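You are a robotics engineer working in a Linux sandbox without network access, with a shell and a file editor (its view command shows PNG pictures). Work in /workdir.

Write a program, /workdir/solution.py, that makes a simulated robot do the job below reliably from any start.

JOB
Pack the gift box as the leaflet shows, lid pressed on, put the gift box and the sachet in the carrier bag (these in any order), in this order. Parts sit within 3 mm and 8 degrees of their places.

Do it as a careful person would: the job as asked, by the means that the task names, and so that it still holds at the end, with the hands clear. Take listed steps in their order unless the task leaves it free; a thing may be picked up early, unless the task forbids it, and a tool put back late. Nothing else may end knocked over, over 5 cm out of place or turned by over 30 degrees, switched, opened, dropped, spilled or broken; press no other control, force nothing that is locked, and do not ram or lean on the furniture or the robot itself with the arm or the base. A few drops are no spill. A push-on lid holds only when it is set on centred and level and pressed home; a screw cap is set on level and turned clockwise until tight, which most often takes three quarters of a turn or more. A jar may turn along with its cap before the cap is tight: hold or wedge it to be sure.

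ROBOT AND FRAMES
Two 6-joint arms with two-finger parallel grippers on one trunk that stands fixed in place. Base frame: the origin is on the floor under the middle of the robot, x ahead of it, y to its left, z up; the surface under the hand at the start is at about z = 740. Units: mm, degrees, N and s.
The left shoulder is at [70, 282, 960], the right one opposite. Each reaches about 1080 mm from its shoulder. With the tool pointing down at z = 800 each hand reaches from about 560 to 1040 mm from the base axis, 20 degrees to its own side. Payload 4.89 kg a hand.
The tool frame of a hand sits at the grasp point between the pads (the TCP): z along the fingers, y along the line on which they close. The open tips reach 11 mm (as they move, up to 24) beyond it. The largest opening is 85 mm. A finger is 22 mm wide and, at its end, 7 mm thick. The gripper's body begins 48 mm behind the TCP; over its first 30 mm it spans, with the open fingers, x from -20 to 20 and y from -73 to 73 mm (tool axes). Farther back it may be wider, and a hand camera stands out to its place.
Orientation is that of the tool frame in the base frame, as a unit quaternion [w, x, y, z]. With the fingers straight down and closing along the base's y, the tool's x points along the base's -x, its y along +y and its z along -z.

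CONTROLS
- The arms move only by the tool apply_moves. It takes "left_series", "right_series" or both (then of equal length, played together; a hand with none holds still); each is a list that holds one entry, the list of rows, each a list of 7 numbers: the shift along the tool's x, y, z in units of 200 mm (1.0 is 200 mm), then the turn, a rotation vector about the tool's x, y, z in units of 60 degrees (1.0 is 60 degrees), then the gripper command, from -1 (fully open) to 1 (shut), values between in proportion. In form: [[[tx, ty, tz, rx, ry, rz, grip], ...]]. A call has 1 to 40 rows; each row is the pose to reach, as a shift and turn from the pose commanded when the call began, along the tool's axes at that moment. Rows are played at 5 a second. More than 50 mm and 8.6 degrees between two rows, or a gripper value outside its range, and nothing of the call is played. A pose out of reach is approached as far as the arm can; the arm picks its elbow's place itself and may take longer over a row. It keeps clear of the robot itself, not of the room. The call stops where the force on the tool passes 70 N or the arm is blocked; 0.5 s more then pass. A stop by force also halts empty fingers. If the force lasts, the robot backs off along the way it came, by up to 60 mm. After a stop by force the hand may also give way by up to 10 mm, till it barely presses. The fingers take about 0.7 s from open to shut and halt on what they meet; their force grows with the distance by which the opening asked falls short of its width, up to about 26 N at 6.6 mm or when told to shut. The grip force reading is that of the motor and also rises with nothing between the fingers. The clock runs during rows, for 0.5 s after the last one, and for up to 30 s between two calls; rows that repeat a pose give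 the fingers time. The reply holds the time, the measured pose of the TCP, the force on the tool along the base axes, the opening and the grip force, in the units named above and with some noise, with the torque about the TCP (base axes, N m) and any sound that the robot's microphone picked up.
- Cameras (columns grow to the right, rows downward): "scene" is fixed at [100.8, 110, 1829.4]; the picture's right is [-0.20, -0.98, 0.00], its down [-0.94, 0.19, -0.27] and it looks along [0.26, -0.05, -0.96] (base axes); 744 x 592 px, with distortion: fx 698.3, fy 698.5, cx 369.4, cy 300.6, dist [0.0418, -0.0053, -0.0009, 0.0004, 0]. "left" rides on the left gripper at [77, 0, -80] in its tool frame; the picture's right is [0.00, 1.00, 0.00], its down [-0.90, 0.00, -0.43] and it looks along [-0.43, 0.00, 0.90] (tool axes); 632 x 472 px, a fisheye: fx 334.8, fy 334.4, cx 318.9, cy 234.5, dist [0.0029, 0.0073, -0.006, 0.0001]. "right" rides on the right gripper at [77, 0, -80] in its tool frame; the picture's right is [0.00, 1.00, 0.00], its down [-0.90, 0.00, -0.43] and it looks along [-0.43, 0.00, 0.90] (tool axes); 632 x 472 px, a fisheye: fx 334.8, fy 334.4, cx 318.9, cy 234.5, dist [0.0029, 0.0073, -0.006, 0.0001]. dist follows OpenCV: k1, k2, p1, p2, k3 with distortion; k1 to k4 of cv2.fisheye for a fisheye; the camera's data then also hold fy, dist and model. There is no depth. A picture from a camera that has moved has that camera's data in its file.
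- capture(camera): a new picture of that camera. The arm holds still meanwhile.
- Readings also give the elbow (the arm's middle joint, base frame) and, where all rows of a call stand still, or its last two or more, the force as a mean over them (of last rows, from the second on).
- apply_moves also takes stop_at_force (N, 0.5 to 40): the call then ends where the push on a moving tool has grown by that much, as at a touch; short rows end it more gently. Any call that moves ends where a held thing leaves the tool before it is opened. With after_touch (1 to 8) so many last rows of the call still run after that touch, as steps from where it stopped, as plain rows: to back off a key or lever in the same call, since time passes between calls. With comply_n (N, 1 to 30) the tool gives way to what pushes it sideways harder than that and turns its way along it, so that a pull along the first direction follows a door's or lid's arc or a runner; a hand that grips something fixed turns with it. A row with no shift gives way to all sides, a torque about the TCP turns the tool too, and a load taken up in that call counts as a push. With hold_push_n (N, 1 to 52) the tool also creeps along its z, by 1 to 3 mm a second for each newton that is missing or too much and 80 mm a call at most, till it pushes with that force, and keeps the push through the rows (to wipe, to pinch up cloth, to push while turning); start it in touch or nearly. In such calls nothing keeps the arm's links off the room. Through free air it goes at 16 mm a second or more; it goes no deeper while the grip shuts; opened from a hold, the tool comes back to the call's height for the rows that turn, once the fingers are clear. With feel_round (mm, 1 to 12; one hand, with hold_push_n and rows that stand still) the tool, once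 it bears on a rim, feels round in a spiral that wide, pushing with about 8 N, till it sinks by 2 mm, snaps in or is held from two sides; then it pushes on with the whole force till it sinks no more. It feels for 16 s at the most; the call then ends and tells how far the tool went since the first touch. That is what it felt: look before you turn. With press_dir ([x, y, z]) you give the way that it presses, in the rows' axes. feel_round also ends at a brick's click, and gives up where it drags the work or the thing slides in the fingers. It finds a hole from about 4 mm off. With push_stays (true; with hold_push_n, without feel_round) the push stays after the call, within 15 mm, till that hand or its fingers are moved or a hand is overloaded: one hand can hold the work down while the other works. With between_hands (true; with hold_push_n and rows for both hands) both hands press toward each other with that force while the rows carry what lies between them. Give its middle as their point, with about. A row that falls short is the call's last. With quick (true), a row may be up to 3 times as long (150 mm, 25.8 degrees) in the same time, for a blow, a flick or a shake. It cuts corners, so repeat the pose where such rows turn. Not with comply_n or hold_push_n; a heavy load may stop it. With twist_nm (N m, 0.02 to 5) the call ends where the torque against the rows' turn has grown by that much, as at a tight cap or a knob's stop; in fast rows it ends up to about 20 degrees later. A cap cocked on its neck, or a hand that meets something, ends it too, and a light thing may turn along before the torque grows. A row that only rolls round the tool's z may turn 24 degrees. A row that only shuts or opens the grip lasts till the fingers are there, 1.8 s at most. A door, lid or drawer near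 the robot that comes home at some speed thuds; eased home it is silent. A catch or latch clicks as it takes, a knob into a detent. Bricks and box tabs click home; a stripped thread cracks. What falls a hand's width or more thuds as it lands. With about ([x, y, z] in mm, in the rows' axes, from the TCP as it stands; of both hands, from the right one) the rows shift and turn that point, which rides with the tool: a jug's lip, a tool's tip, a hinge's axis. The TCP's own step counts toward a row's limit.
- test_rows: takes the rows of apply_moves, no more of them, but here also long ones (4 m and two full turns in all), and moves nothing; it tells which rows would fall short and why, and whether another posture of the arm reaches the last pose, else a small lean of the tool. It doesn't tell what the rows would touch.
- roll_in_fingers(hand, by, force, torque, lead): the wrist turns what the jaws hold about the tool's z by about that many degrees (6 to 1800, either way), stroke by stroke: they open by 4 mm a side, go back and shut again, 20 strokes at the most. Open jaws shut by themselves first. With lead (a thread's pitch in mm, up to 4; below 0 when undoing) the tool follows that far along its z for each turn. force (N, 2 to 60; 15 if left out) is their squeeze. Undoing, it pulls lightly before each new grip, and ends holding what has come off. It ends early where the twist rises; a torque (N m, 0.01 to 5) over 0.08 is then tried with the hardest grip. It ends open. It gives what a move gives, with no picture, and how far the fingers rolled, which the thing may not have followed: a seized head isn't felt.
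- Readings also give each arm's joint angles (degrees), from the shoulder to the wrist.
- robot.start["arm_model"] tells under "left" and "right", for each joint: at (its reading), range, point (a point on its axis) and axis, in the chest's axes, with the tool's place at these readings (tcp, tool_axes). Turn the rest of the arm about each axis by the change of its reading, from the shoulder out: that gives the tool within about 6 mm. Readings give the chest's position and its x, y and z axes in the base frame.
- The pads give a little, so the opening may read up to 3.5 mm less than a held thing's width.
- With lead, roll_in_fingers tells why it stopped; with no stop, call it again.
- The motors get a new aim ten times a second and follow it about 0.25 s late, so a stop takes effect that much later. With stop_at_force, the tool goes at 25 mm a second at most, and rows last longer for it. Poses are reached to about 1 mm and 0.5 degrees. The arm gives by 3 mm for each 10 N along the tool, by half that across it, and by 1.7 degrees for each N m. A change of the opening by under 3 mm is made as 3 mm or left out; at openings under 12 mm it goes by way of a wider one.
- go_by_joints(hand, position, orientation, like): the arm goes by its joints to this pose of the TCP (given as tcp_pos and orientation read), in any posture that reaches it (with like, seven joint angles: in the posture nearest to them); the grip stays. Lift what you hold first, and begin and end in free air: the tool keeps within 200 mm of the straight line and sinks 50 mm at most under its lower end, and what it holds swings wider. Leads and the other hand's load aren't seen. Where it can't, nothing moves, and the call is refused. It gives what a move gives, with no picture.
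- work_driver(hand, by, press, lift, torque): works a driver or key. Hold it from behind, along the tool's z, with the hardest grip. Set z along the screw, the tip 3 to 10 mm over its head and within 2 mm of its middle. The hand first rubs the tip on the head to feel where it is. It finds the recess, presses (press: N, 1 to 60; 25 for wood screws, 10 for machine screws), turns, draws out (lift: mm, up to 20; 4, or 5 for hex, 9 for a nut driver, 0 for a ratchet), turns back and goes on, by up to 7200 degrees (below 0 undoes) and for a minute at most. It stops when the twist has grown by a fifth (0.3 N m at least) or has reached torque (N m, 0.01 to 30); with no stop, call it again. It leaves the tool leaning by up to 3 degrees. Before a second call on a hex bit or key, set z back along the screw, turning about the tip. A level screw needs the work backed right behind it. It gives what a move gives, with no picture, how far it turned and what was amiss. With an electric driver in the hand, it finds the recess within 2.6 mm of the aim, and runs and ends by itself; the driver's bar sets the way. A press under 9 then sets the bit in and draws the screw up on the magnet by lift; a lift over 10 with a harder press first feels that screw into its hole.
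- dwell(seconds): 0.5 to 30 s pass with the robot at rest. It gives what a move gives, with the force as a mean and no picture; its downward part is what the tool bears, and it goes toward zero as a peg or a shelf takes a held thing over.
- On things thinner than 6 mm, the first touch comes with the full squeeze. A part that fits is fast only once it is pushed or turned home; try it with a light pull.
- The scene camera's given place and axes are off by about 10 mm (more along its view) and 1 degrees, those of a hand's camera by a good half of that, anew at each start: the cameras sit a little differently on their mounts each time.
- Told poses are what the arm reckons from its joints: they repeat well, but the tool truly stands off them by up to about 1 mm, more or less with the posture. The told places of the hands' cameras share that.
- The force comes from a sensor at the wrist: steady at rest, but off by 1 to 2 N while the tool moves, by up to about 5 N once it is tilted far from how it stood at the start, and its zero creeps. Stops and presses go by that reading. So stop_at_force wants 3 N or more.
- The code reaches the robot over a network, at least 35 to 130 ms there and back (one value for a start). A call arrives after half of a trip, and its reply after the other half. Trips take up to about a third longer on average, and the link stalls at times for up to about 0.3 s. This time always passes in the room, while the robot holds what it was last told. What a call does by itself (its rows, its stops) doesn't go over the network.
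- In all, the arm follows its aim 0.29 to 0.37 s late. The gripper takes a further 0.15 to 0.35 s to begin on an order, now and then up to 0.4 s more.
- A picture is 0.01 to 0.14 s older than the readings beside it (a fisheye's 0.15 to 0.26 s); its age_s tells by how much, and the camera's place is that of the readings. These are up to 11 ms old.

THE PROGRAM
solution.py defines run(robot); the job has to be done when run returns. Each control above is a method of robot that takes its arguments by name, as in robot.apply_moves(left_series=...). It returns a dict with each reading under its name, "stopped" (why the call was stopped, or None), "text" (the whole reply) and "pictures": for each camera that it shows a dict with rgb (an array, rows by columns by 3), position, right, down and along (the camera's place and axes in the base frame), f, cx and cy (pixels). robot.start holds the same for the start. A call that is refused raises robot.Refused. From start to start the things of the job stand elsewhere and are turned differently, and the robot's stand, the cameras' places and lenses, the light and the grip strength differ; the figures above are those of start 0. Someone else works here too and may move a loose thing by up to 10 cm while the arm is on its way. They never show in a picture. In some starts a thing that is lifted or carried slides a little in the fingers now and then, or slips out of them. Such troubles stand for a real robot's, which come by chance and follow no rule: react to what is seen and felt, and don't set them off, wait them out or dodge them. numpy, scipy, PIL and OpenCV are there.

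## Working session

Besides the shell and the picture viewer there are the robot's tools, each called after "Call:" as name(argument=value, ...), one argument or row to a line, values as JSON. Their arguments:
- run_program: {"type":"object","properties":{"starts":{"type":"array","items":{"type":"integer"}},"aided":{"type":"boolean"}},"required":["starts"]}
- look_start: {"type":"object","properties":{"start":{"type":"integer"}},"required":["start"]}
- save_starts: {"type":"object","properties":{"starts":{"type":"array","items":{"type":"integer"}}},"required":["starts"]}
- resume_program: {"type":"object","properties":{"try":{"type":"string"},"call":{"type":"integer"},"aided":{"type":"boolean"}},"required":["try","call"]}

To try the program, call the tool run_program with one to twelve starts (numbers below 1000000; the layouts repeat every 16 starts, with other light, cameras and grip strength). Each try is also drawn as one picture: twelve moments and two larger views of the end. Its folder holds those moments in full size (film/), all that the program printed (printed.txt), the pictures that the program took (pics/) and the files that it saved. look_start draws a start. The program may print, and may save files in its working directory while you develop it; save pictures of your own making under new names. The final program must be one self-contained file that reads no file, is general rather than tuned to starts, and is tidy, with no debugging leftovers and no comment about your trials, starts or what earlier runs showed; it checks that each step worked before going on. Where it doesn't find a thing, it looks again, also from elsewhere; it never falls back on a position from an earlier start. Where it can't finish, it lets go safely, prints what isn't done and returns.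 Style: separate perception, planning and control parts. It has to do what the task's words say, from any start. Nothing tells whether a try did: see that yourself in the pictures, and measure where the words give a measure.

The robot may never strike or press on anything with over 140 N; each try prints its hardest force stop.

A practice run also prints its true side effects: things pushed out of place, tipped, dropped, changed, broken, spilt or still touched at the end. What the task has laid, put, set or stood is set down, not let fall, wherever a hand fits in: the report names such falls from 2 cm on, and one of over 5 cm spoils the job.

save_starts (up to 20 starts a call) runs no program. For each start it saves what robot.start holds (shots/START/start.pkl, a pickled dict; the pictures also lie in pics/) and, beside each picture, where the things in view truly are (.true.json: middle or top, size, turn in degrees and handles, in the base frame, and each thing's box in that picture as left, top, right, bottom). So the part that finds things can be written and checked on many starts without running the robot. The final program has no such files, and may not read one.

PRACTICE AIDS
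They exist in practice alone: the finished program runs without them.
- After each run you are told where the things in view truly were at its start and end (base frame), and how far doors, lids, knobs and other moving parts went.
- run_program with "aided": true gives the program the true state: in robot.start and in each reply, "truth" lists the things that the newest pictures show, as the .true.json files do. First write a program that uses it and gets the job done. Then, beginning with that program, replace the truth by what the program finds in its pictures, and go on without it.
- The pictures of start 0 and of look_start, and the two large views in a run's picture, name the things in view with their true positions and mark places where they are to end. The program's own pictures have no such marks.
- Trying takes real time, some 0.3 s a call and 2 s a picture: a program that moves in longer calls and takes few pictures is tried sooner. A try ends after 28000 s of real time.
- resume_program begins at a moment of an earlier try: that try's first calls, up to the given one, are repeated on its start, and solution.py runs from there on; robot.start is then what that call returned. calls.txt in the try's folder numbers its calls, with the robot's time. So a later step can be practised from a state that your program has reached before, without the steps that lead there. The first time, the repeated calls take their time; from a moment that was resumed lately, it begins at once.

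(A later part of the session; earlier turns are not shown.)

```bash
cd /workdir && cat dev/p2_*.py dev/p3_*.py
```

```text
# ======================================================================================
# Perception
# ======================================================================================

@dataclass
class Camera:
    """What is learnt about a hand's camera: where it truly sits, and its colour cast."""
    correction: np.ndarray = field(default_factory=lambda: np.eye(4))
    gain: np.ndarray = field(default_factory=lambda: np.ones(3))
    margin: float = 8.0


class View:
    """One picture of a hand's fisheye camera, with the hand and what it holds."""

    def __init__(self, picture, camera, opening):
        self.camera = camera
        self.raw = cv2.GaussianBlur(np.asarray(picture["rgb"], np.float32), (0, 0), 0.7)
        axes = np.column_stack([picture["right"], picture["down"], picture["along"]])
        self.told = pose(picture["position"], Rotation.from_matrix(axes).as_matrix())
        self.tool = self.told @ inverse(CAMERA_MOUNT)
        self.focal = np.array([picture["f"], picture.get("fy", picture["f"])])
        self.centre = np.array([picture["cx"], picture["cy"]])
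        self.lens = np.array(picture["dist"][:4])
        self.hand = [part.moved(self.tool) for part in finger_blocks(opening)[:10] + PALM[:1]]
        self.load = []

    @property
    def T(self):
        return self.told @ self.camera.correction

    def _bend(self, t2):
        k = self.lens
        return 1 + t2 * (k[0] + t2 * (k[1] + t2 * (k[2] + t2 * k[3])))

    def pixels(self, points):
        T = self.T
        q = (points - T[:3, 3]) @ T[:3, :3]
        r = np.hypot(q[..., 0], q[..., 1]) + 1e-9
        t = np.arctan2(r, q[..., 2])
        return q[..., :2] * (t * self._bend(np.minimum(t, 1.3) ** 2) / r)[..., None] * self.focal + self.centre

    def rays(self, pixels):
        m = (np.asarray(pixels, float) - self.centre) / self.focal
        d = np.linalg.norm(m, axis=-1) + 1e-9
        t = d
        for _ in range(4):
            t = d / self._bend(t * t)
        return np.concatenate([m * (np.sin(t) / d)[..., None], np.cos(t)[..., None]], -1) @ self.T[:3, :3].T

    def slopes(self, points):
        """Pixels of points and their change for each mm along the base axes (n x 2 x 3)."""
        uv = self.pixels(points[:, None] + np.vstack([np.zeros(3), 0.01 * np.eye(3)]))
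        return uv[:, 0], (uv[:, 1:] - uv[:, :1]).transpose(0, 2, 1) / 0.01

    def framed(self, uv, border=3):
        height, width = self.raw.shape[:2]
        inside = ((uv > border) & (uv < (width - 1 - border, height - 1 - border))).all(axis=-1)
        return inside & (np.linalg.norm((uv - self.centre) / self.focal, axis=-1) < 1.04)

    def shows(self, points, blocks=()):
        """Which points are in the picture and hidden neither by the hand nor by the blocks."""
        return self.framed(self.pixels(points)) & (self.free_way(points - self.T[:3, 3], blocks) >= 1)

    def free_way(self, ways, blocks):
        """After how many of its lengths each way from the camera meets the hand or a block."""
        eye = self.T[:3, 3]
        return np.min([part.entry(eye, ways, self.camera.margin) for part in self.hand + self.load]
                      + [part.entry(eye, ways, 1.0) for part in blocks], axis=0)


def sample(image, uv):
    """Bilinear look-up at pixel places given as rows x columns x 2."""
    uv = uv.astype(np.float32)
    return cv2.remap(image, uv[..., 0], uv[..., 1], cv2.INTER_LINEAR, borderMode=cv2.BORDER_REPLICATE)


# ---- Fitting a shape's edges to pictures ---------------------------------------------

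@dataclass
class Edges:
    """Model points in view, and how far along their normals the picture's edges lie from them."""
    index: np.ndarray
    points: np.ndarray
    gradient: np.ndarray
    offset: np.ndarray
    weight: np.ndarray
    expected: np.ndarray


def find_edges(view, shape, T, reach, blocks=()):
    at, direction, face1, face2, out, key = np.split(shape.edges[:, :18], 6, axis=1)
    to_eye = unit(carry(inverse(T), view.T[:3, 3]) - at)
    facing1, facing2 = (to_eye * face1).sum(1), (to_eye * face2).sum(1)
    outline = (facing1 > 0) != (facing2 > 0)
    marked = (shape.edges[:, 18] == MARK) & (facing1 > 0.2)
    crease = (shape.edges[:, 18] == CORNER) & (np.minimum(facing1, facing2) > 0.15)
    index = np.flatnonzero(outline | marked | crease)
    index = index[view.shows(carry(T, at[index]), [*blocks, *(blind.moved(T) for blind in shape.blinds)])]
    if not len(index):
        return Edges(index, np.zeros((0, 3)), np.zeros((0, 3)), *np.zeros((3, 0)))
    points = carry(T, at[index])
    uv, slopes = view.slopes(points)
    along = unit(np.einsum("nij,nj->ni", slopes, direction[index] @ T[:3, :3].T))
    normal = along[:, ::-1] * (1, -1)
    outward = np.einsum("nij,nj->ni", slopes, out[index] @ T[:3, :3].T)
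    normal *= np.where((normal * outward).sum(1) < 0, -1, 1)[:, None]

    steps = np.arange(-np.ceil(reach) - 3, np.ceil(reach) + 3.5)
    line = uv[:, None] + steps[:, None] * normal[:, None]
    profile = sum(sample(view.raw, line + side * along[:, None]) for side in (-1.2, 0, 1.2)) / 3 * view.camera.gain
    strength = np.linalg.norm(profile[:, 2:] - profile[:, :-2], axis=2)
    key = key[index] * ~crease[index, None]
    fall = np.einsum("nsc,nc->ns", profile[:, :-4] - profile[:, 4:], key)
    gate = np.where(key.any(axis=1)[:, None], np.clip(fall / 8, 0, 1), 1)
    before, here, after = strength[:, :-2], strength[:, 1:-1], strength[:, 2:]
    quality = np.where((here >= before) & (here > after), gate * here / (here + 12), 0)
    best = np.argmax(quality * np.exp(-0.5 * (steps[2:-2] / reach) ** 2), axis=1)
    rows = np.arange(len(index))
    a, b, c = before[rows, best], here[rows, best], after[rows, best]
    offset = steps[2:-2][best] + np.clip(0.5 * (a - c) / (a - 2 * b + c - 1e-6), -0.5, 0.5)
    expected = np.where(crease[index], 0.3, 1.0)
    weight = expected * np.clip((quality[rows, best] - 0.2) / 0.35, 0, 1)
    return Edges(index, points, np.einsum("ni,nij->nj", normal, slopes), offset, weight, expected)


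def pose_slopes(edges, about):
    """How the edges' offsets change with a shift and a turn about a point, in base axes."""
    return np.hstack([edges.gradient, np.radians(np.cross(edges.points - about, edges.gradient))])


def robust_weights(edges, left_over, reach):
    return edges.weight / (1 + (left_over / max(0.5, 0.3 * reach)) ** 2) ** 2 / EDGE_NOISE ** 2


def nudged(T, step):
    return pose(T[:3, 3] + step[:3], twist(step)[:3, :3] @ T[:3, :3])


def pose_error(T, guess):
    return np.concatenate([T[:3, 3] - guess[:3, 3], rotation_vector(T[:3, :3] @ guess[:3, :3].T)])


EDGE_NOISE = 1.5


@dataclass
class Fit:
    T: np.ndarray
    support: float
    count: int


def fit_shape(views, shape, guess, slack, reaches=(6, 4, 2.5, 1.5), blocks=(), axes=np.eye(3), start=None):
    """The pose near the guess that lays the shape's edges on those of the pictures.

    slack gives the guess's uncertainty: shifts along and turns about the given axes.
    """
    frame = np.kron(np.eye(2), axes)
    prior = frame @ np.diag(1 / np.square(slack)) @ frame.T
    T = (guess if start is None else start).copy()
    for reach in reaches:
        found = [find_edges(view, shape, T, reach, blocks) for view in views]
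        edges = Edges(*(np.concatenate([getattr(e, name) for e in found]) for name in Edges.__annotations__))
        slopes, error, step = pose_slopes(edges, T[:3, 3]), pose_error(T, guess), np.zeros(6)
        for width in (2 * reach, reach, reach):
            weighted = slopes.T * robust_weights(edges, edges.offset - slopes @ step, width)
            normal = weighted @ slopes + prior
            step = np.linalg.solve(normal, weighted @ edges.offset - prior @ error)
        T = nudged(T, step)
    hits = sum(agreeing(e, e.offset - pose_slopes(e, T[:3, 3]) @ step, 0.5 * (len(views) > 1)) for e in found)
    return Fit(T, hits / (edges.expected.sum() + 3), len(edges.index))


def agreeing(edges, left_over, play=0.0):
    """How many edges of one view lie where they should, when the view may be off by some play."""
    if play:
        weighted = edges.gradient.T * robust_weights(edges, left_over, 5)
        normal = weighted @ edges.gradient + np.eye(3) / play ** 2
        left_over = left_over - edges.gradient @ np.linalg.solve(normal, weighted @ left_over)
    return float((edges.weight * np.exp(-0.5 * (left_over / 0.9) ** 2)).sum())


def adjust(camera, views, things):
    """Refines a camera's place together with the poses of some level things, given as (shape, pose).

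    Returns the things' poses and the support of the view that fits worst.
    """
    poses = [T for _, T in things]
    size = 6 + 6 * len(things)
    prior = np.diag(1 / np.square([5, 5, 12, 0.6, 0.6, 0.6] + [30, 30, 0.3, 0.1, 0.1, 10] * len(things)))
    for reach in (14, 10, 7, 5, 3, 2, 1.5, 1.5):
        rows = []
        for view, (k, (shape, _)) in itertools.product(views, enumerate(things)):
            edges = find_edges(view, shape, poses[k], reach)
            slopes = np.zeros((len(edges.index), size))
            slopes[:, :6] = -pose_slopes(edges, view.T[:3, 3]) @ np.kron(np.eye(2), view.T[:3, :3])
            slopes[:, 6 + 6 * k:12 + 6 * k] = pose_slopes(edges, poses[k][:3, 3])
            rows.append((edges, slopes))
        error = np.concatenate([pose_error(camera.correction, np.eye(4))]
                               + [pose_error(T, guess) for T, (_, guess) in zip(poses, things)])
        step = np.zeros(size)
        for width in (2 * reach, reach, reach):
            normal, right = prior.copy(), -prior @ error
            for edges, slopes in rows:
                weighted = slopes.T * robust_weights(edges, edges.offset - slopes @ step, width)
                normal, right = normal + weighted @ slopes, right + weighted @ edges.offset
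            step = np.linalg.solve(normal, right)
        camera.correction = camera.correction @ twist(step[:6])
        poses = [nudged(T, step[6 + 6 * k:12 + 6 * k]) for k, T in enumerate(poses)]
    hits = [(agreeing(edges, edges.offset - slopes @ step, 0.5), edges.expected.sum()) for edges, slopes in rows]
    hits = np.reshape(hits, (len(views), -1, 2)).sum(axis=1)
    return poses, min((hit / expected for hit, expected in hits if expected > 100), default=0.0)


def calibrate(camera, views, things):
    """Finds where a camera truly sits on its hand; returns the things' refined poses, or None."""
    starts = itertools.product((0, -7, 7), (0, -7, 7), (0, -13, 13, -26, 26))
    results = []
    for offset in sorted(starts, key=lambda offset: np.linalg.norm(np.divide(offset, (1, 1, 3)))):
        camera.correction = shift(*offset)
        results.append((*adjust(camera, views, things), camera.correction))
        if results[-1][1] > 0.72:
            break
    poses, support, correction = max(results, key=lambda result: result[1])
    LOG("calibration starts", len(results), "support %.2f" % support)
    camera.correction = correction if support > 0.55 else np.eye(4)
    return poses if support > 0.55 else None


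# ---- Searching for a shape by its colours --------------------------------------------

TABLE_TOP = 740.0
MAT_GREY = 150.0


def ramp(values, zero, one):
    return np.clip((values - zero) / (one - zero), 0, 1)


def tints(rgb):
    """Redness, yellowness, rosiness (which warm or cool light leaves alone) and brightness."""
    r, g, b = np.moveaxis(np.log(rgb / MAT_GREY + 0.02), -1, 0)
    return r - g, g - b, r - g - 0.7 * (g - b), np.maximum(np.maximum(r, g), b)


def colour_shares(rgb, gain):
    """How well a camera's colours match each of COLOURS, from 0 to 1."""
    red, yellow, rose, light = tints(rgb * gain)
    glare = ramp(rgb[..., 1], 205, 230)
    plain = ramp(np.abs(yellow), 0.3, 0.18) * ramp(rose, 0.2, 0.13) * ramp(rose, -0.08, -0.03)
    reddish = ramp(yellow, -0.01, 0.05) * ramp(yellow, 0.75, 0.5)
    golden = np.maximum(ramp(yellow, 0.12, 0.3) * ramp(rose, 0.08, -0.02), ramp(yellow, 0.4, 0.65))
    shares = {
        "gold": np.maximum(golden * ramp(red, -0.1, -0.02) * ramp(light, -1.3, -0.9), glare / 2),
        "pink": ramp(rose, 0.12, 0.2) * ramp(yellow, 0.07, 0.0) * ramp(light, -0.6, -0.3),
        "green": ramp(red, -0.06, -0.14) * ramp(yellow, 0.06, 0.16),
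        "brown": ramp(rose, 0.14, 0.26) * reddish * ramp(light, 0.25, 0.05) * ramp(light, -1.3, -0.9),
        "copper": ramp(rose, 0.08, 0.14) * reddish,
        "white": plain * np.maximum(ramp(rose, 0.015, 0.045) * ramp(light, -0.15, 0.15), glare),
        "dark": ramp(light, -0.4, -0.62) * ramp(yellow, 0.55, 0.35),
        "mat": plain * ramp(rose, 0.05, 0.02) * ramp(light, -0.9, -0.6) * (1 - glare),
    }
    return np.stack([shares[name] for name in COLOURS], -1)


def balance_colours(camera, views, area):
    """Sets the camera's gain so that the mat, the least rosy of the plain surfaces, is grey."""
    grid = np.stack(np.meshgrid(*(np.arange(low, high, 6) for low, high in area), [TABLE_TOP]), -1).reshape(-1, 3)
    rgb = np.vstack([sample(view.raw, view.pixels(grid)[None])[0][view.shows(grid)] for view in views])
    camera.gain = MAT_GREY / np.median(rgb[rgb.min(axis=1) > 0.6 * rgb.max(axis=1)], axis=0)
    for _ in range(2):
        _, yellow, rose, light = tints(rgb * camera.gain)
        plain = (np.abs(yellow) < 0.15) & (np.abs(rose) < 0.12) & (light > -0.55) & (rgb.max(axis=1) < 235)
        camera.gain = MAT_GREY / np.median(rgb[plain & (rose <= np.percentile(rose[plain], 40))], axis=0)


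class Evidence:
    """The colours that some views agree on, level by level over an area of the table."""

    def __init__(self, views, area, step, blocks):
        self.step, self.levels = step, {}
        self.grid = np.stack(np.meshgrid(*(np.arange(low, high, step) for low, high in area), indexing="ij"), -1)
        self.pictures = []
        for view in views:
            height, width = view.raw.shape[:2]
            coarse = np.stack(np.meshgrid(np.arange(0, width, 4), np.arange(0, height, 4)), -1) + 2.0
            depth = np.where(view.framed(coarse), view.free_way(view.rays(coarse), blocks), 0)
            shares = colour_shares(view.raw, view.camera.gain).astype(np.float32)
            self.pictures.append((view, shares, depth))

    def level(self, number):
        """For each colour, a map from -1/2 (not there) over 0 (not seen) to 1/2 (there)."""
        if number not in self.levels:
            points = np.dstack([self.grid, np.full(self.grid.shape[:2], number * self.step)])
            total, count = 0.0, 0.3
            for view, shares, depth in self.pictures:
                uv = view.pixels(points)
                u, v = np.moveaxis(np.clip(np.rint(uv), 0, np.array(shares.shape[1::-1]) - 1).astype(int), -1, 0)
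                seen = view.framed(uv) & (np.linalg.norm(points - view.T[:3, 3], axis=-1) < depth[v // 4, u // 4] + 3)
                total, count = total + (shares[v, u] - 0.5) * seen[..., None], count + seen[..., None]
            self.levels[number] = np.moveaxis(total / count, -1, 0).astype(np.float32, order="C")
        return self.levels[number]

    def match(self, points, weights, colour):
        """The mean evidence of a colour at points that are given from each place of the grid."""
        score = np.zeros(self.grid.shape[:2], np.float32)
        rows, columns = score.shape
        for (i, j, k), weight in zip(np.rint(points / self.step).astype(int), weights / weights.sum()):
            if abs(i) < rows and abs(j) < columns:
                source = self.level(k)[colour, max(i, 0):rows + min(i, 0), max(j, 0):columns + min(j, 0)]
                score[max(-i, 0):rows + min(-i, 0), max(-j, 0):columns + min(-j, 0)] += np.float32(weight) * source
        return score

    def score(self, shape, T):
        """A map of how well a shape fits: all its colours are there, and one of them ends around it."""
        points, colours = carry(T, shape.paints[:, :3]), shape.paints[:, 6].astype(int)
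        weights = 0.15 + shape.paints[:, 3:6] @ T[2, :3]
        corners, halo = carry(T, shape.corners), []
        for a, b, side in sides_of(corners[ConvexHull(corners[:, :2]).vertices] * (1, 1, 0)):
            halo += list(np.linspace(a, b, 2 * int(np.linalg.norm(b - a) / 9) + 3)[1::2] + 7 * side)
        halo = np.array(halo[::len(halo) // 24 + 1]) + np.percentile(points[weights > 0, 2], 70) * Z
        groups = [(weights > 0) & (colours == colour) for colour in set(colours[weights > 0])]
        inside = [self.match(points[group], weights[group], colours[group][0]) for group in groups]
        around = [self.match(halo, np.ones(len(halo)), colours[group][0]) for group in groups]
        return 0.35 * (np.min(inside, axis=0) + np.mean(inside, axis=0)) - 0.3 * np.min(around, axis=0)


def propose(evidence, shape, floor, yaws=None):
    """Likely poses of a shape that rests at the given height: a few places, each with a few turns."""
    yaw_step = min(15.0, np.degrees(3 * evidence.step / shape.size.max()))
    for up, period in shape.rests:
        turns = np.arange(0, max(period, 1), yaw_step) if yaws is None else np.array(yaws)
        poses = [shape.resting(up, yaw, (0, 0, floor)) for yaw in turns]
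        scores = np.array([evidence.score(shape, T) for T in poses])
        best = scores.max(axis=0)
        peaks = np.argwhere((best == ndimage.maximum_filter(best, 11)) & (best > 0.03))
        for peak in sorted(peaks, key=lambda peak: -best[tuple(peak)])[:4]:
            near = np.abs(evidence.grid - evidence.grid[tuple(peak)]).max(axis=-1) < 5.5 * evidence.step
            around, left = scores[:, near], np.ones(len(turns), bool)
            while left.any() and around[left].max() > 0.7 * around.max():
                k, place = np.unravel_index((around * left[:, None]).argmax(), around.shape)
                left &= np.abs(wrap(turns - turns[k], max(period, 1))) > 25
                yield shift(*evidence.grid[near][place]) @ poses[k]


def colour_match(views, shape, T, blocks=()):
    """How well the pictures show the shape's colours where they should be, from 0 to 1."""
    points, normals = carry(T, shape.paints[:, :3]), shape.paints[:, 3:6] @ T[:3, :3].T
    colours = shape.paints[:, 6].astype(int)
    blocks = [*blocks, *(blind.moved(T) for blind in shape.blinds)]
    hits, counts = np.zeros((2, len(COLOURS)))
    for view in views:
        seen = view.shows(points, blocks) & ((unit(view.T[:3, 3] - points) * normals).sum(1) > 0.25)
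        shares = colour_shares(sample(view.raw, view.pixels(points)[None])[0], view.camera.gain)
        np.add.at(hits, colours[seen], shares[seen, colours[seen]])
        np.add.at(counts, colours[seen], 1)
    shares = hits[counts > 2] / (counts[counts > 2] + 0.5)
    return float(np.exp(np.log(shares + 0.02).mean())) if len(shares) else 0.0


SURE_SUPPORT, SURE_COLOUR = 0.55, 0.35


def search(views, shape, area, floor, blocks=(), yaws=None, support=SURE_SUPPORT):
    """The best fit of a shape that rests somewhere in the area, or None if it is not in the pictures."""
    step = float(np.clip(shape.size.max() / 45, 3, 6))
    slack = [2 * step + views[0].camera.margin] * 3 + [np.clip(500 / shape.size.max(), 1, 12)] * 2 + [15]
    reaches = np.geomspace(0.6 * step ** 2 + views[0].camera.margin / 2, 2.5, 4)
    fits = []
    for T in propose(Evidence(views, area, step, blocks), shape, floor, yaws):
        showing = [view for view in views if view.shows(carry(T, shape.corners), blocks).any()]
        if showing and all(part.distance(T[:3, 3]) > 0 for part in blocks):
            fits.append(fit_shape(showing, shape, T, slack, reaches, blocks))
    fits = sorted(fits, key=lambda fit: -fit.support * colour_match(views, shape, fit.T, blocks))[:3]
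    fits = [fit_shape(views, shape, fit.T, slack, (4, 3, 2, 1.5, 1.5), blocks) for fit in fits]
    fits = [fit for fit in fits if convincing(fit, views, shape, blocks, support)]
    return max(fits, key=lambda fit: fit.support, default=None)


def convincing(fit, views, shape, blocks, support=SURE_SUPPORT):
    return fit.support > support and colour_match(views, shape, fit.T, blocks) > SURE_COLOUR
```

```bash
cd /workdir && cat dev/p4_*.py dev/p5_*.py
```

```text
# ---- What is known of the table ------------------------------------------------------

MAT_TOP = TABLE_TOP + 6
HOLDER = Block(shift(-55, -10, 11), np.array([17.0, 9.0, 8.0]))


class World:
    """The things and where they were last seen; the packed parts count as part of the box."""

    def __init__(self):
        self.shapes, self.poses = dict(SHAPES), {}
        self.packed, self.last_seen = [], {}
        self.side_wall = None

    def set_packed(self, names):
        self.packed = list(names)
        self.shapes["box"] = SHAPES["shut box"] if "lid" in names else box_shape(self.packed)
        for name in names:
            self.poses.pop(name, None)

    def where(self, name):
        if name not in self.poses:
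            raise Trouble(f"the {name} is not to be seen")
        return self.poses[name]

    def forget(self, name):
        if name in self.poses:
            self.last_seen[name] = self.poses.pop(name)[:3, 3]

    def likely_place(self, name):
        return self.last_seen.get(name, carry(self.poses["mat"], HOLDER.T[:3, 3]) if name == "tag" else None)

    def solids(self, name):
        return [solid.moved(self.poses[name]) for solid in self.shapes[name].solids] if name in self.poses else []

    def blocks(self, but=()):
        """Everything that stands on the table."""
        return [solid for name in self.poses if name not in (*but, "mat") for solid in self.solids(name)]

    def beside_mat(self, x, y, z=0.0):
        return np.array([*(self.poses["mat"][:2, 3] + (x, y)), z])

    def fixtures(self):
        """The table, the mat with the tag's holder, the walls and the shelf, placed from what was seen."""
        fixed = [block((-100, -1500, 0), (1500, 1500, TABLE_TOP))]
        if "mat" not in self.poses:
            return fixed
        x, y, _ = self.beside_mat(0, 0)
        back = self.poses["leaflet"][0, 3] if "leaflet" in self.poses else x + 215
        side = y - 670 if self.side_wall is None else self.side_wall
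        if "leaflet" not in self.poses:
            fixed.append(Block(self.leaflet_at(215, -140), SHAPES["leaflet"].size / 2 + (100, 0, 0)))
        if "bag" not in self.poses:
            fixed.append(block((x - 70, y - 600, 0), (x + 110, y - 285, 975)))
        return fixed + self.solids("mat") + [
            HOLDER.moved(self.poses["mat"]), block((back + 117, -1500, 0), (1500, 1500, 2500)),
            block((back - 92, -1500, 1275), (1500, 1500, 2500)), block((x - 200, -1500, 0), (1500, side, 2500)),
            block((x - 200, y + 450, 0), (1500, 1500, 830))]

    def areas(self, near=None):
        """Where to search, in turn: round a place, on the mat, and on all of the table."""
        x, y, _ = self.beside_mat(0, 0)
        table = np.array([(x - 185, x + 320), (y - 640, y + 430)])
        wishes = [[(x - 140, x + 140), (y - 270, y + 270)], table]
        if near is not None:
            wishes[:0] = [[(c - reach, c + reach) for c in near[:2]] for reach in (60, 220)]
        return [np.clip(wish, table[:, :1], table[:, 1:]) for wish in wishes]

    def on_mat(self, points):
        """How far points are inside the mat's edge."""
        return (SHAPES["mat"].size / 2 - np.abs(carry(inverse(self.poses["mat"]), points)))[..., :2].min(axis=-1)

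    def level_rests(self, name, T):
        """The poses near T in which the thing rests flat on the mat or on the table."""
        shape = self.shapes[name]
        up = max((A[:3, :3] @ up for A in (T @ S for S in shape.symmetries) for up, _ in shape.rests), key=lambda up: up[2])
        level = pose(T[:3, 3], raising(up)[:3, :3] @ T[:3, :3])
        inside = self.on_mat(T[:3, 3])
        lifts = [floor - shape.lowest(level) for floor, near in ((MAT_TOP, inside > -8), (TABLE_TOP, inside < 8)) if near]
        return [shift(z=lift) @ level for lift in lifts if angle(up, Z) < 20 and abs(lift) < 8]

    def refit(self, name, views, slack=4.0):
        """Makes a thing's pose exact from new views; False if it is not seen where it was."""
        shape, guess = self.shapes[name], self.poses[name]
        blocks = self.blocks(but=[name])
        tilt = float(np.clip(300 / shape.size.max(), 3, 8))
        best = max((fit_shape(views, shape, guess, [slack, slack, 2, tilt, tilt, 5], (2 * slack, 4, 3, 2, 1.5), blocks,
                              start=nudged(guess, np.array([0, 0, 0, *lean, 0])))
                    for lean in [(0, 0), (tilt, 0), (-tilt, 0), (0, tilt), (0, -tilt)]), key=lambda fit: fit.support)
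        flats = [fit_shape(views, shape, level, [slack, slack, 0.3, 0.05, 0.05, 5], (5, 3, 2, 1.5), blocks)
                 for level in self.level_rests(name, best.T) or self.level_rests(name, guess)]
        LOG(name, "refit", len(views), [round(f.support, 2) for f in [best] + flats], end=" ")
        inside = self.on_mat(carry(best.T, shape.corners))
        leeway = 0.06 if inside.min() < 3 and inside.max() > -3 else 0.2
        best = max([fit for fit in flats if fit.support > best.support - leeway] or [best], key=lambda fit: fit.support)
        LOG(best.count, "col %.2f" % colour_match(views, shape, best.T, blocks), "moved", pose_error(best.T, guess)[:3], "err", ERR(name, best.T), "tilt %.1f" % angle(best.T[:3, 2], Z))
        if not convincing(best, views, shape, blocks):
            return False
        self.poses[name] = best.T
        return True

    def gone(self, name, view):
        """True if a view looks at a thing's place and shows it elsewhere or not at all."""
        shape, T, blocks = self.shapes[name], self.poses[name], self.blocks(but=[name])
        here = fit_shape([view], shape, T, [0.5] * 6, (2.5, 1.5), blocks)
        LOG(name, "newest %.2f" % here.support, here.count)
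        if here.count < 25 or here.support > 0.45:
            return False
        near = fit_shape([view], shape, T, [8, 8, 0.5, 0.5, 0.5, 10], (20, 12, 6, 3, 1.5), blocks)
        return here.support < 0.25 or near.support > here.support + 0.15 or colour_match([view], shape, T, blocks) < 0.5

    def find(self, name, views, areas, floors=(TABLE_TOP + 3,)):
        """Searches the areas in turn for a thing; True if it was found."""
        self.poses.pop(name, None)
        for area, floor in itertools.product(areas, floors):
            fit = search(views, self.shapes[name], area, floor, self.blocks())
            if fit:
                self.poses[name] = fit.T
                self.refit(name, views)
                return True
        return False

    def seat_error(self, name, views):
        """How far a part is seen to be from its place in the box, in mm and degrees; None if it is not seen there."""
        box, shape = self.poses["box"], self.shapes[name]
        blocks = [blind.moved(box) for blind in self.shapes["box"].blinds] * (name != "lid")
        if name == "insert":
            blocks = [block((-95, -29, -9), (95, 29, 7)).moved(box)]
        fit = fit_shape(views, shape, box @ PLACES[name], [2, 2, 3, 3, 3, 3], (5, 4, 2.5, 1.5), blocks)
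        LOG(name, "SEAT", pose_error(inverse(box) @ fit.T, PLACES[name]), "s %.2f" % fit.support, fit.count, "col %.2f" % colour_match(views, shape, fit.T, blocks))
        return apart(fit.T, box @ PLACES[name]) if convincing(fit, views, shape, blocks) else None

    def fit_fixture(self, name, views, starts, reaches):
        """Fits the mat or the leaflet, which stand square on the table, from the best of some starts."""
        slack = [30, 30, 0.5, 0.1, 0.1, 3]
        blocks = self.blocks(but=[name])
        fit = max((fit_shape(views, SHAPES[name], T, slack, reaches, blocks) for T in starts), key=lambda fit: fit.support)
        fit = fit_shape(views, SHAPES[name], fit.T, slack, (5, 3, 2, 1.5), blocks)
        LOG(name, "fixture %.2f" % fit.support, fit.T[:3, 3], heading(fit.T[:3, 0]), ERR(name, fit.T))
        if fit.support > 0.35:
            self.poses[name] = fit.T

    def find_mat(self, views):
        fit = search(views, SHAPES["mat"], [(200, 750), (-350, 450)], TABLE_TOP, yaws=range(-99, -80, 2), support=0.3)
        if not fit:
            raise Trouble("the mat is not in view")
        self.poses["mat"] = SHAPES["mat"].resting(Z, heading(fit.T[:3, 0]), (*fit.T[:2, 3], TABLE_TOP))

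    def leaflet_at(self, x, y):
        return SHAPES["leaflet"].resting(SHAPES["leaflet"].rests[0][0], -90, self.beside_mat(x, y, TABLE_TOP))


# ======================================================================================
# Planning
# ======================================================================================

# ---- The arm and the room it needs ---------------------------------------------------

SIDES = {"left": 1, "right": -1}
UPPER_ARM, FOREARM = 425.0, 392.0
ARM_RADII = np.array([50.0, 62, 62, 62, 55, 58, 62, 72])


@dataclass
class Posture:
    points: np.ndarray
    shoulder: np.ndarray
    bearing: float
    roll: float


def posture(side, T):
    """Points along the arm, its bearing and the wrist's roll for a tool pose; None if out of reach."""
    sign, tool_x, tool_z = SIDES[side], T[:3, 0], T[:3, 2]
    base, wrist3 = np.array([60.0, 420.0 * sign, 960.0]), T[:3, 3] - 242 * tool_z
    radius = np.linalg.norm((wrist3 - base)[:2])
    bearing = heading(wrist3 - base) + sign * np.degrees(np.arcsin(134 / max(radius, 134)))
    across = turn(Z, bearing)[:3, 1]
    link = unit(np.cross(tool_z, across))
    wrist2 = wrist3 - 100 * link
    wrist1 = wrist2 + 127 * sign * across
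    span = np.linalg.norm(wrist1 - base)
    roll = sign * heading([-link @ tool_x, np.cross(link, tool_x) @ tool_z])
    if radius < 190 or not 170 < span < 800 or abs(tool_z @ across) > 0.9:
        return None
    along, line = (UPPER_ARM ** 2 - FOREARM ** 2 + span ** 2) / (2 * span), unit(wrist1 - base)
    elbow = base + along * line + np.sqrt(UPPER_ARM ** 2 - along ** 2) * np.cross(line, across)
    points = np.array([wrist3 + 45 * tool_z, wrist3, wrist2, *np.linspace(wrist1, elbow, 5)])
    return Posture(points, base - 138 * sign * across, bearing, roll)


def arm_blocks(side, T):
    """The room that an arm takes, with the distance that the other arm has to keep."""
    arm = posture(side, T)
    base = np.array([60.0, 420.0 * SIDES[side], 960.0])
    elbow = arm.points[-1] + arm.shoulder - base
    return [block((-90, -120, -330), (140, 120, 60)).moved(T), rod(arm.points[3], arm.points[-1], 90),
            rod(arm.shoulder + 90 * unit(arm.shoulder - elbow), elbow, 110), rod(base - 300 * Z, base + 110 * Z, 110)]


@functools.cache
def gripper_skin(opening):
    """Points on the gripper, and the extra room that each needs; the finger ends come first."""
    parts = finger_blocks(opening)
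    ends = np.vstack([part.skin(6) for part in parts[:4]])
    rest = np.vstack([part.skin(14) for part in parts[4:] + PALM + CAMERA_HOUSING])
    return np.vstack([ends, rest]), np.concatenate([np.zeros(len(ends)), np.full(len(rest), 3.0)])


def skin_of(blocks):
    return np.vstack([np.zeros((0, 3))] + [part.skin(10) for part in blocks])


def clearance(side, T, opening, blocks, load=skin_of([])):
    """The least distance of the arm, the gripper and its load from the blocks; negative if out of reach."""
    arm = posture(side, T)
    if arm is None or abs(arm.roll) > 170:
        return -1e3
    skin, extra = gripper_skin(round(opening))
    points = np.vstack([carry(T, skin), carry(T, load), arm.points])
    extra = np.concatenate([extra, np.zeros(len(load)), ARM_RADII])
    return min((part.distance(points) - extra).min() for part in blocks)


def eased(start, end, step, spin=None):
    """Poses on a straight line that start and end gently; step is the most mm for a row."""
    between, degrees = orientation_path(start, end, spin)
    length = np.linalg.norm(end[:3, 3] - start[:3, 3])
    count = int(np.ceil(max(length / step, degrees / 7.5, 1e-3) * 1.5))
    t = np.arange(1, count + 1) / count
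    return [pose(start[:3, 3] + s * (end[:3, 3] - start[:3, 3]), between(s)) for s in t * t * (3 - 2 * t)]


def path_through(side, stops, step):
    """Poses from stop to stop; the wrist goes the way round that its joint allows."""
    path = []
    for start, end in zip(stops, stops[1:]):
        a, b = posture(side, start), posture(side, end)
        spin = b.bearing - a.bearing + SIDES[side] * (b.roll - a.roll) if a and b else None
        if max(apart(start, end)) > 0.05:
            path += eased(start, end, step, spin)
    return path or stops[-1:]


def at_height(T, z):
    return pose((*T[:2, 3], z), T[:3, :3])


# ---- Grasps --------------------------------------------------------------------------

@dataclass(eq=False)
class Grasp:
    """The tool's pose in a thing's frame, the width held, and the openings to come with, to hold and to let go."""
    T: np.ndarray
    width: float
    opening: float
    squeeze: float
    release: float
    cost: float = 0.0


def grasp_at(point, yaw, width, opening, squeeze, release, lean=0, depth=0.0):
    """A grasp whose tips go some depth past a point; with no lean it comes from the thing's top."""
    T = tool_down(point, yaw, lean) @ shift(z=depth - tip_reach(width))
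    return Grasp(T, width, opening, squeeze, release, 0.1 * abs(depth - 5) * bool(lean))


def leaning_grasps(point, yaw, width, opening, depths):
    """Grasps from all sides round one closing line, to stand up or turn what has toppled."""
    leans = [sign * lean for lean in (30, 45, 60, 90, 120, 135, 150) for sign in (1, -1)] + [180]
    return [grasp_at(point, yaw, width, opening, width - 5, min(width + 12, opening), lean, depth)
            for lean in leans for depth in depths]


POT_GRASPS = [grasp_at((0, 0, 6.5), 0, 34, 52, 29, 44)]
# The grasps that fit the room at a thing's final place. The card lid bears only a light squeeze.
SEATING_GRASPS = {
    "insert": [grasp_at((-2.75, 0, -1), yaw, 9.5, 28, 0, 24) for yaw in (90, -90)],
    "face cream": POT_GRASPS,
    "clay mask": POT_GRASPS,
    "night cream": POT_GRASPS,
    "soap": [grasp_at((0, 0, 6.5), 0, 32, 50, 27, 42)],
    "tag": [grasp_at((0, 0, 12), 0, 2, 16, 0, 12.5)],
    "lid": [grasp_at((-10, 0, 2), 0, 58, 72, 55.2, 68)],
    "box": [grasp_at((0, 0, 3.5), 0, 58, 76, 54.5, 65)],
    "sachet": [grasp_at((0, 0, 30.5), 0, 2.5, 34, 0, 13)],
}
OTHER_GRASPS = {name: leaning_grasps((0, 0, 0), 0, 34, 52, [5]) for name in ("face cream", "clay mask", "night cream")}
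OTHER_GRASPS["soap"] = (leaning_grasps((0, 0, 0), 0, 32, 48, [4, -4]) + leaning_grasps((0, 0, 0), 90, 16, 32, [4])
                        + [grasp_at((0, 0, 6.5), 90, 16, 32, 11, 28)])
OTHER_GRASPS["sachet"] = leaning_grasps((0, 0, -26), 90, 74, WIDEST, [6, 0])


@dataclass
class Hold:
    """A pose of a thing at which one hand has room for one grasp."""
    T: np.ndarray
    cost: float


@dataclass
class Transfer:
    """One carry of a thing; it is final if it ends at the thing's goal."""
    side: str
    grasp: Grasp
    start: np.ndarray
    end: np.ndarray
    cost: float
    final: bool


def links(start, end, extra=0.0, final=False):
    """The carries between two sets of holds."""
    return [Transfer(side, grasp, hold.T, end[side, grasp].T, hold.cost + end[side, grasp].cost + extra, final)
            for (side, grasp), hold in start.items() if (side, grasp) in end]


def cheapest(transfers):
    return min((transfer.cost for transfer in transfers), default=np.inf)


HOVER = 75.0
SAFE_HEIGHT = 880.0


class Planner:
    """Finds routes, viewpoints and carries in the world as it is known."""

    def __init__(self, world):
        self.world = world

    def parking(self, side):
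        if side == "left":
            return tool_down((270, 690, 1080))
        wall = self.world.side_wall
        return tool_down((310, -330 if wall is None else min(wall + 230, -300), 1070))

    def obstacles(self, side, but=()):
        other = "right" if side == "left" else "left"
        return self.world.fixtures() + self.world.blocks(but) + arm_blocks(other, self.parking(other))

    def routes(self, side, start, end, opening, load):
        """Free ways from pose to pose, the shortest first: to some height, across, and on to the end."""
        blocks, skin = self.obstacles(side), skin_of(load)
        tight = min(8, *(clearance(side, T, opening, blocks, skin) for T in (start, end))) - 1
        lowest = max(min(start[2, 3], end[2, 3]), 0 if load else SAFE_HEIGHT)
        heights = [lowest + rise for rise in (0, 20, 45, 75, 110, 150, 200, 250) if not rise or lowest + rise < 1100]
        middle = self.world.beside_mat(-40, -40) if "mat" in self.world.poses else np.array([380.0, 0, 0])

        def free(stops, need):
            return all(clearance(side, T, opening, blocks, skin) >= need for T in path_through(side, stops, 35))

        for wanted, detour, height in itertools.product((18, tight), (False, True), heights):
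            up, down = (at_height(T, height if detour else max(height, T[2, 3])) for T in (start, end))
            halfway = path_through(side, [up, down], 45)
            across = [up, *[pose(middle + height * Z, halfway[len(halfway) // 2][:3, :3])] * detour, down]
            if free([start, up], tight) and free([down, end], tight) and free(across, wanted):
                yield [start, *across, end]

    def viewpoint(self, side, target, yaw, pitch, distance, load):
        """A free pose from which the camera sees the target, or None."""
        blocks, skin = self.obstacles(side), skin_of(load)
        for farther, swing in itertools.product((0, 40, 90), (0, 20, -20)):
            T = tool_down((0, 0, 0), yaw + swing, pitch)
            T[:3, 3] = target - carry(T, CAMERA_MOUNT[:3, 3] + (distance + farther) * unit([-0.3, 0, 0.95]))
            if T[2, 3] > 850 and clearance(side, T, WIDEST, blocks, skin) > 18:
                return T
        return None

    def grip_room(self, side, T, grasp, blocks, above=40.0):
        """The clearance for coming to a tool pose, shutting there, and lifting."""
        room = np.inf
        for A, opening in ((T, grasp.opening), (T, grasp.width), (T @ shift(z=-30), grasp.opening),
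                           (T @ shift(z=-HOVER), grasp.opening), (shift(z=above) @ T, grasp.width)):
            if room > 0:
                room = min(room, clearance(side, A, opening, blocks))
        return room

    def holds(self, poses, grasps, but, above=40.0, liking=lambda T: 0.0):
        """For each hand and grasp, the best of some equal poses of a thing."""
        found = {}
        for side in SIDES:
            blocks = self.obstacles(side, but)
            for T, grasp in itertools.product(poses, grasps):
                tool = T @ grasp.T
                lean, arm = angle(tool[:3, 2], -Z), None
                if lean < 63 and abs(tool[2, 1]) < 0.4:
                    arm = posture(side, tool)
                if arm is None:
                    continue
                crossing = max(0.0, -SIDES[side] * tool[1, 3] - 100)
                cost = (grasp.cost / 2 + (lean / 45) ** 2 + (arm.roll / 160) ** 4 + abs(arm.roll) / 400
                        + (crossing / 250) ** 2 + liking(tool))
                if (side, grasp) in found and found[side, grasp].cost < cost:
                    continue
                room = self.grip_room(side, tool, grasp, blocks, above)
                cost += (max(0.0, 12 - room) / 8) ** 2
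                if room > 1.5 and ((side, grasp) not in found or cost < found[side, grasp].cost):
                    found[side, grasp] = Hold(T, cost)
        return found

    def resting_holds(self, name, T, but=()):
        poses = [T @ S for S in self.world.shapes[name].symmetries]
        return self.holds(poses, SEATING_GRASPS[name] + OTHER_GRASPS.get(name, []), [name, *but])

    def seat_holds(self, name):
        """Holds at a part's place in the box; pots and soap best with the camera over the empty end."""
        box = self.world.poses["box"]
        poses = [box @ flip @ PLACES[name] for flip in self.world.shapes["box"].symmetries]
        if name != "insert":
            poses.append(poses[0] @ turn(Z, 180))
        side_liked = box[:3, 0] * (name in OTHER_GRASPS)
        return self.holds(poses, SEATING_GRASPS[name], [name, "box"], 90, lambda tool: -0.5 * tool[:3, 0] @ side_liked)

    def free_spots(self, name, shun=None):
        """A few places on the mat with the most room round them."""
        reach = np.linalg.norm(self.world.shapes[name].size[:2]) / 2
        grid = np.array([self.world.beside_mat(x, y, MAT_TOP) for x in range(-120, 121, 15) for y in range(-240, 241, 15)])
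        grid = grid[self.world.on_mat(grid) > min(reach + 15, 70)]
        blocks = self.world.blocks(but=[name]) + [HOLDER.moved(self.world.poses["mat"])] + list(shun or [])
        room = np.min([part.distance(grid + 12 * Z) for part in blocks], axis=0) - reach
        merit = np.where(room > 8, np.minimum(room, 70) - 0.1 * np.linalg.norm(grid[:, :2] - (450, 0), axis=1), -np.inf)
        spots = []
        while len(spots) < 3 and np.isfinite(merit.max()):
            spots.append(grid[merit.argmax()])
            merit[np.linalg.norm(grid - spots[-1], axis=1) < 70] = -np.inf
        return spots

    def stages(self, name, shun=None):
        """Holds at free spots, with the thing upright or, if it has other grasps, lying."""
        shape = self.world.shapes[name]
        rests = shape.rests[:2 if name in OTHER_GRASPS else 1]
        poses = [shape.resting(up, yaw, spot) for spot in self.free_spots(name, shun) for up, period in rests
                 for yaw in range(0, (360 if up[2] < 0.9 else period) or 1, 45)]
        blocks = self.world.blocks(but=[name]) + [HOLDER.moved(self.world.poses["mat"])]
        skin = skin_of(shape.solids)
        return [self.resting_holds(name, T) for T in poses
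                if min(part.distance(carry(T, skin)).min() for part in blocks) > 10]

    def transfers(self, name, start, goal, direct=True):
        """The first carries of the ways from some holds to others, the best first; by way of the mat if need be."""
        found = links(start, goal, final=True) if direct else []
        if not found and start and goal:
            stages = self.stages(name)
            to_go = [cheapest(links(stage, goal)) for stage in stages]
            for _ in range(2):
                to_go = [min(to_go[k], *(cheapest(links(stage, other, 4 + cost)) for other, cost in zip(stages, to_go)))
                         for k, stage in enumerate(stages)]
            found = [transfer for stage, cost in zip(stages, to_go) if np.isfinite(cost)
                     for transfer in links(start, stage, cost)]
        return sorted(found, key=lambda transfer: transfer.cost)
```

```bash
cd /workdir && cat dev/p6_*.py
```

```text
# ======================================================================================
# Control
# ======================================================================================

def as_rows(base, poses, grip):
    """Rows for apply_moves or test_rows; the turns run on smoothly past half a turn."""
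    rows, last = [], np.zeros(3)
    for T in poses:
        relative = inverse(base) @ T
        turning = rotation_vector(relative)
        last = min((turning, turning - 360 * unit(turning)), key=lambda v: np.linalg.norm(v - last))
        rows.append([*map(float, relative[:3, 3] / 200), *map(float, last / 60), grip])
    return rows


class Hand:
    """One arm with its gripper and its camera."""

    def __init__(self, robot, side, readings):
        self.robot, self.side, self.readings = robot, side, readings
        self.camera = Camera()
        self.snapped = False
        self.grip = float(np.clip(1 - 2 * self.opening / WIDEST, -1, 1))

    @property
    def T(self):
        w, x, y, z = self.readings[self.side + "_orientation"]
        return pose(self.readings[self.side + "_tcp_pos"], Rotation.from_quat([x, y, z, w]).as_matrix())

    @property
    def opening(self):
        return float(self.readings[self.side + "_opening"])

    @property
    def squeeze(self):
        return float(self.readings[self.side + "_gripper_force"])

    def gripping(self):
        return self.squeeze > 2.5 and self.opening > 0.8

    def _send(self, rows, **options):
        """Plays rows; True if a force stopped them."""
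        try:
            reply = self.robot.apply_moves(**{self.side + "_series": [rows]}, **options)
        except self.robot.Refused as refusal:
            raise Trouble(f"a move was refused: {refusal}") from refusal
        self.readings.update({key: value for key, value in reply.items() if key != "pictures"})
        self.snapped |= "snap" in reply["text"]
        stopped = reply["stopped"] or ""
        if "left the tool" in stopped and not self.gripping():
            raise Trouble("what the hand held has slipped out")
        return bool(stopped) and "left the tool" not in stopped

    def _play(self, poses, **options):
        while poses:
            base, count = self.T, 1
            while count < min(40, len(poses)) and apart(base, poses[count])[1] < 150:
                count += 1
            if self._send(as_rows(base, poses[:count], self.grip), **options):
                return True
            if apart(self.T, poses[count - 1])[0] > 12:
                raise Trouble("the arm fell short of its aim")
            poses = poses[count:]
        return False

    def in_reach(self, path):
        rows = as_rows(self.T, path, self.grip)
        try:
            reply = self.robot.test_rows(**{self.side + "_series": [rows[::-(len(rows) // 40 + 1)][::-1]]})
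        except self.robot.Refused:
            return False
        return "every row is in reach" in reply["text"]

    def follow(self, path):
        """Moves through free air."""
        if self._play(path + path[-1:]):
            raise Trouble("the arm met something on its way")

    def glide(self, T, step=20.0):
        self.follow(path_through(self.side, [self.T, T], step))

    def feel(self, T, force, step=2.0):
        """Goes slowly to T, or till something pushes back with that force; returns the way left."""
        start = self.T
        between, degrees = orientation_path(start, T)
        count = int(np.ceil(max(apart(start, T)[0] / step, degrees / 3, 1)))
        line = [pose(start[:3, 3] + s * (T - start)[:3, 3], between(s)) for s in np.arange(1, count + 1) / count]
        self._play(line + [T], stop_at_force=force)
        return apart(self.T, T)[0]

    def press(self, force):
        """Pushes along the fingers for a moment."""
        self._send([[0.0] * 6 + [self.grip]] * 10, hold_push_n=force)

    def fingers(self, opening):
        grip = float(np.clip(1 - 2 * opening / WIDEST, -1, 1))
        if grip != self.grip or abs(self.opening - opening) > 3:
            self.grip = grip
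            self._send([[0.0] * 6 + [grip]] * 2)

    def borne(self):
        """The downward force on the tool while it stands still."""
        self._send([[0.0] * 6 + [self.grip]] * 4)
        return -float(self.readings[self.side + "_ft_force"][2])

    def look(self):
        picture = self.robot.capture(camera=self.side)["pictures"][self.side]
        return View(picture, self.camera, self.opening)


@dataclass
class Load:
    """What the working hand holds, with its pose in the tool frame and its weight."""
    name: str
    grasp: Grasp
    T: np.ndarray
    weight: float = 0.0


class Skills:
    """Looking, taking and putting down with one hand at a time, while the other is parked."""

    def __init__(self, robot, world):
        readings = {key: value for key, value in robot.start.items() if key != "pictures"}
        self.hands = {side: Hand(robot, side, readings) for side in SIDES}
        self.hand = self.hands["left"]
        self.world, self.planner = world, Planner(world)
        self.load = None

    # ---- Moving

    def leave_start(self):
        """Brings both hands down, clear of the shelf, and out to their sides."""
        for side, hand in self.hands.items():
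            x, y, _ = hand.T[:3, 3]
            hand.follow(path_through(side, [hand.T, tool_down((min(x, 360), y, 1060)), self.planner.parking(side)], 45))

    def load_blocks(self, tool=np.eye(4)):
        return [solid.moved(tool @ self.load.T) for solid in self.world.shapes[self.load.name].solids] if self.load else []

    def travel(self, T):
        hand = self.hand
        routes = self.planner.routes(hand.side, hand.T, T, hand.opening, self.load_blocks())
        for stops in itertools.islice(routes, 8):
            path = path_through(hand.side, stops, 32 if self.load else 45)
            if hand.in_reach(path):
                hand.follow(path)
                self.check_load()
                return
        LOG("no way from", hand.T[:3, 3], lean_and_yaw(hand.T), "to", T[:3, 3], lean_and_yaw(T))
        raise NoWay(f"there is no free way for the {hand.side} hand")

    def reaches(self, T):
        """Whether the robot itself finds that the working hand can come down to a pose."""
        above = shift(z=90) @ T
        return self.hand.in_reach(path_through(self.hand.side, [self.hand.T, above, T], 60))

    def park(self):
        self.travel(self.planner.parking(self.hand.side))

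    def use(self, side):
        if side != self.hand.side:
            self.park()
            self.hand = self.hands[side]

    def back_off(self):
        """After trouble: notes whether the load is still there, and draws the hand out of contact."""
        hand = self.hand
        if self.load and not self.holding():
            self.load = None
        if not self.load and hand.gripping():
            hand.fingers(hand.opening + 10)
        if hand.T[2, 3] < SAFE_HEIGHT:
            hand.feel(shift(z=40) @ hand.T if self.load else hand.T @ shift(z=-60), 8, 5)

    # ---- Looking

    def look_from(self, sights):
        """Views of targets, given with yaw, pitch and distance, as far as the hand has room."""
        views = []
        for sight in sights:
            T = self.planner.viewpoint(self.hand.side, *sight, self.load_blocks())
            if T is not None:
                with contextlib.suppress(NoWay):
                    self.travel(T)
                    views.append(self.look())
        return views

    def look(self):
        view = self.hand.look()
        view.load = self.load_blocks(view.tool)
        return view

    def look_aside(self, target, tool):
        """One view of a target from across the direction of a tool pose."""
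        yaw, now = lean_and_yaw(tool)[1], lean_and_yaw(self.hand.T)[1]
        for swing, pitch in itertools.product((90, 55), (-15, 15)):
            for side_yaw in sorted((wrap(yaw + swing), wrap(yaw - swing)), key=lambda a: abs(a - now)):
                views = self.look_from([(target, side_yaw, pitch, 200)])
                if views:
                    return views
        return []

    def measure(self, name, views):
        if not self.world.refit(name, views) or self.world.gone(name, views[-1]):
            self.world.forget(name)
            raise Trouble(f"the {name} is not where it was")

    def measure_load(self, view):
        """Sees how the load sits between the fingers; it can only shift and turn along the pads."""
        load, shape = self.load, self.world.shapes[self.load.name]
        if load.name != "tag":
            view.load = []
            fit = fit_shape([view], shape, view.tool @ load.T, [3, 0.5, 1.5, 1, 5, 1], axes=view.tool[:3, :3])
            LOG(load.name, "in hand", pose_error(inverse(view.tool) @ fit.T, load.T), "s %.2f" % fit.support, fit.count)
            if fit.support > 0.4:
                load.T = inverse(view.tool) @ fit.T
            view.load = self.load_blocks(view.tool)

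    # ---- Taking and putting down

    def holding(self):
        width = self.load.grasp.width
        return self.hand.gripping() and width - 6 < self.hand.opening < width + 4

    def check_load(self):
        if self.load and not self.holding():
            raise Trouble(f"the {self.load.name} is not in the hand")

    def pick(self, name, transfer):
        world, grasp = self.world, transfer.grasp
        world.poses[name] = transfer.start
        self.use(transfer.side)
        hand = self.hand
        views = self.look_aside(transfer.start[:3, 3], transfer.start @ grasp.T)
        if views:
            self.measure(name, views)
        hand.fingers(grasp.opening)
        self.travel(world.poses[name] @ grasp.T @ shift(z=-HOVER))
        views.append(self.look())
        self.measure(name, views)
        self.check_room(name, grasp)
        hand.glide(world.poses[name] @ grasp.T @ shift(z=-30))
        views.append(self.look())
        self.measure(name, views)
        self.check_room(name, grasp)
        unladen = hand.borne()
        if hand.feel(world.poses[name] @ grasp.T, 6, 4) > 3.5:
            raise Trouble(f"the fingers met something on their way round the {name}")
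        hand.fingers(grasp.squeeze)
        if hand.squeeze < min(2 * (grasp.width - grasp.squeeze), 8):
            hand.fingers(grasp.squeeze - 3)
        wanted = inverse(grasp.T)
        error = pose_error(inverse(hand.T) @ world.poses[name], wanted) * (1, 0, 1, 0, 1, 0)
        self.load = Load(name, grasp, nudged(wanted, error))
        world.forget(name)
        if not self.holding():
            self.load = None
            hand.fingers(grasp.opening)
            raise Trouble(f"the fingers did not get hold of the {name}")
        hand.glide(shift(z=25) @ hand.T, 10)
        self.load.weight = hand.borne() - unladen
        LOG(name, "lifted, weight %.2f" % self.load.weight, "error", error)
        self.check_load()

    def check_room(self, name, grasp):
        blocks = self.planner.obstacles(self.hand.side, [name])
        if self.planner.grip_room(self.hand.side, self.world.poses[name] @ grasp.T, grasp, blocks) < 0:
            raise Trouble(f"there is no room to take the {name} this way")

    def let_go(self, retreat=55.0):
        """Opens the fingers and draws back along them; returns where the load was left."""
        hand, load = self.hand, self.load
        left_at = hand.T @ load.T
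        self.load = None
        hand.fingers(load.grasp.release)
        hand.glide(hand.T @ shift(z=-retreat), 12)
        return left_at

    def press_down(self, point, forces):
        """Presses on a point with the shut finger tips, harder till it snaps; returns how high it stayed."""
        hand = self.hand
        home = tool_down(point + tip_reach(0) * Z, lean_and_yaw(hand.T)[1])
        hand.glide(shift(z=max(20.0, hand.T[2, 3] - home[2, 3])) @ home)
        hand.fingers(0)
        hand.glide(shift(z=16) @ home)
        hand.feel(shift(z=-3) @ home, 4)
        for force in forces:
            if not hand.snapped:
                hand.press(force)
        height = hand.T[2, 3] - home[2, 3]
        hand.glide(shift(z=50) @ home)
        return height

    def set_down(self, place):
        """Stands the load on a free place of the mat."""
        hand, name = self.hand, self.load.name
        self.travel(shift(z=25) @ place @ inverse(self.load.T))
        self.measure_load(self.look())
        hand.glide(shift(z=10) @ place @ inverse(self.load.T))
        if hand.feel(shift(z=-8) @ place @ inverse(self.load.T), 3.5) > 18:
            raise Trouble(f"something is in the way of the {name}")
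        self.let_go()
        self.world.poses[name] = place
```

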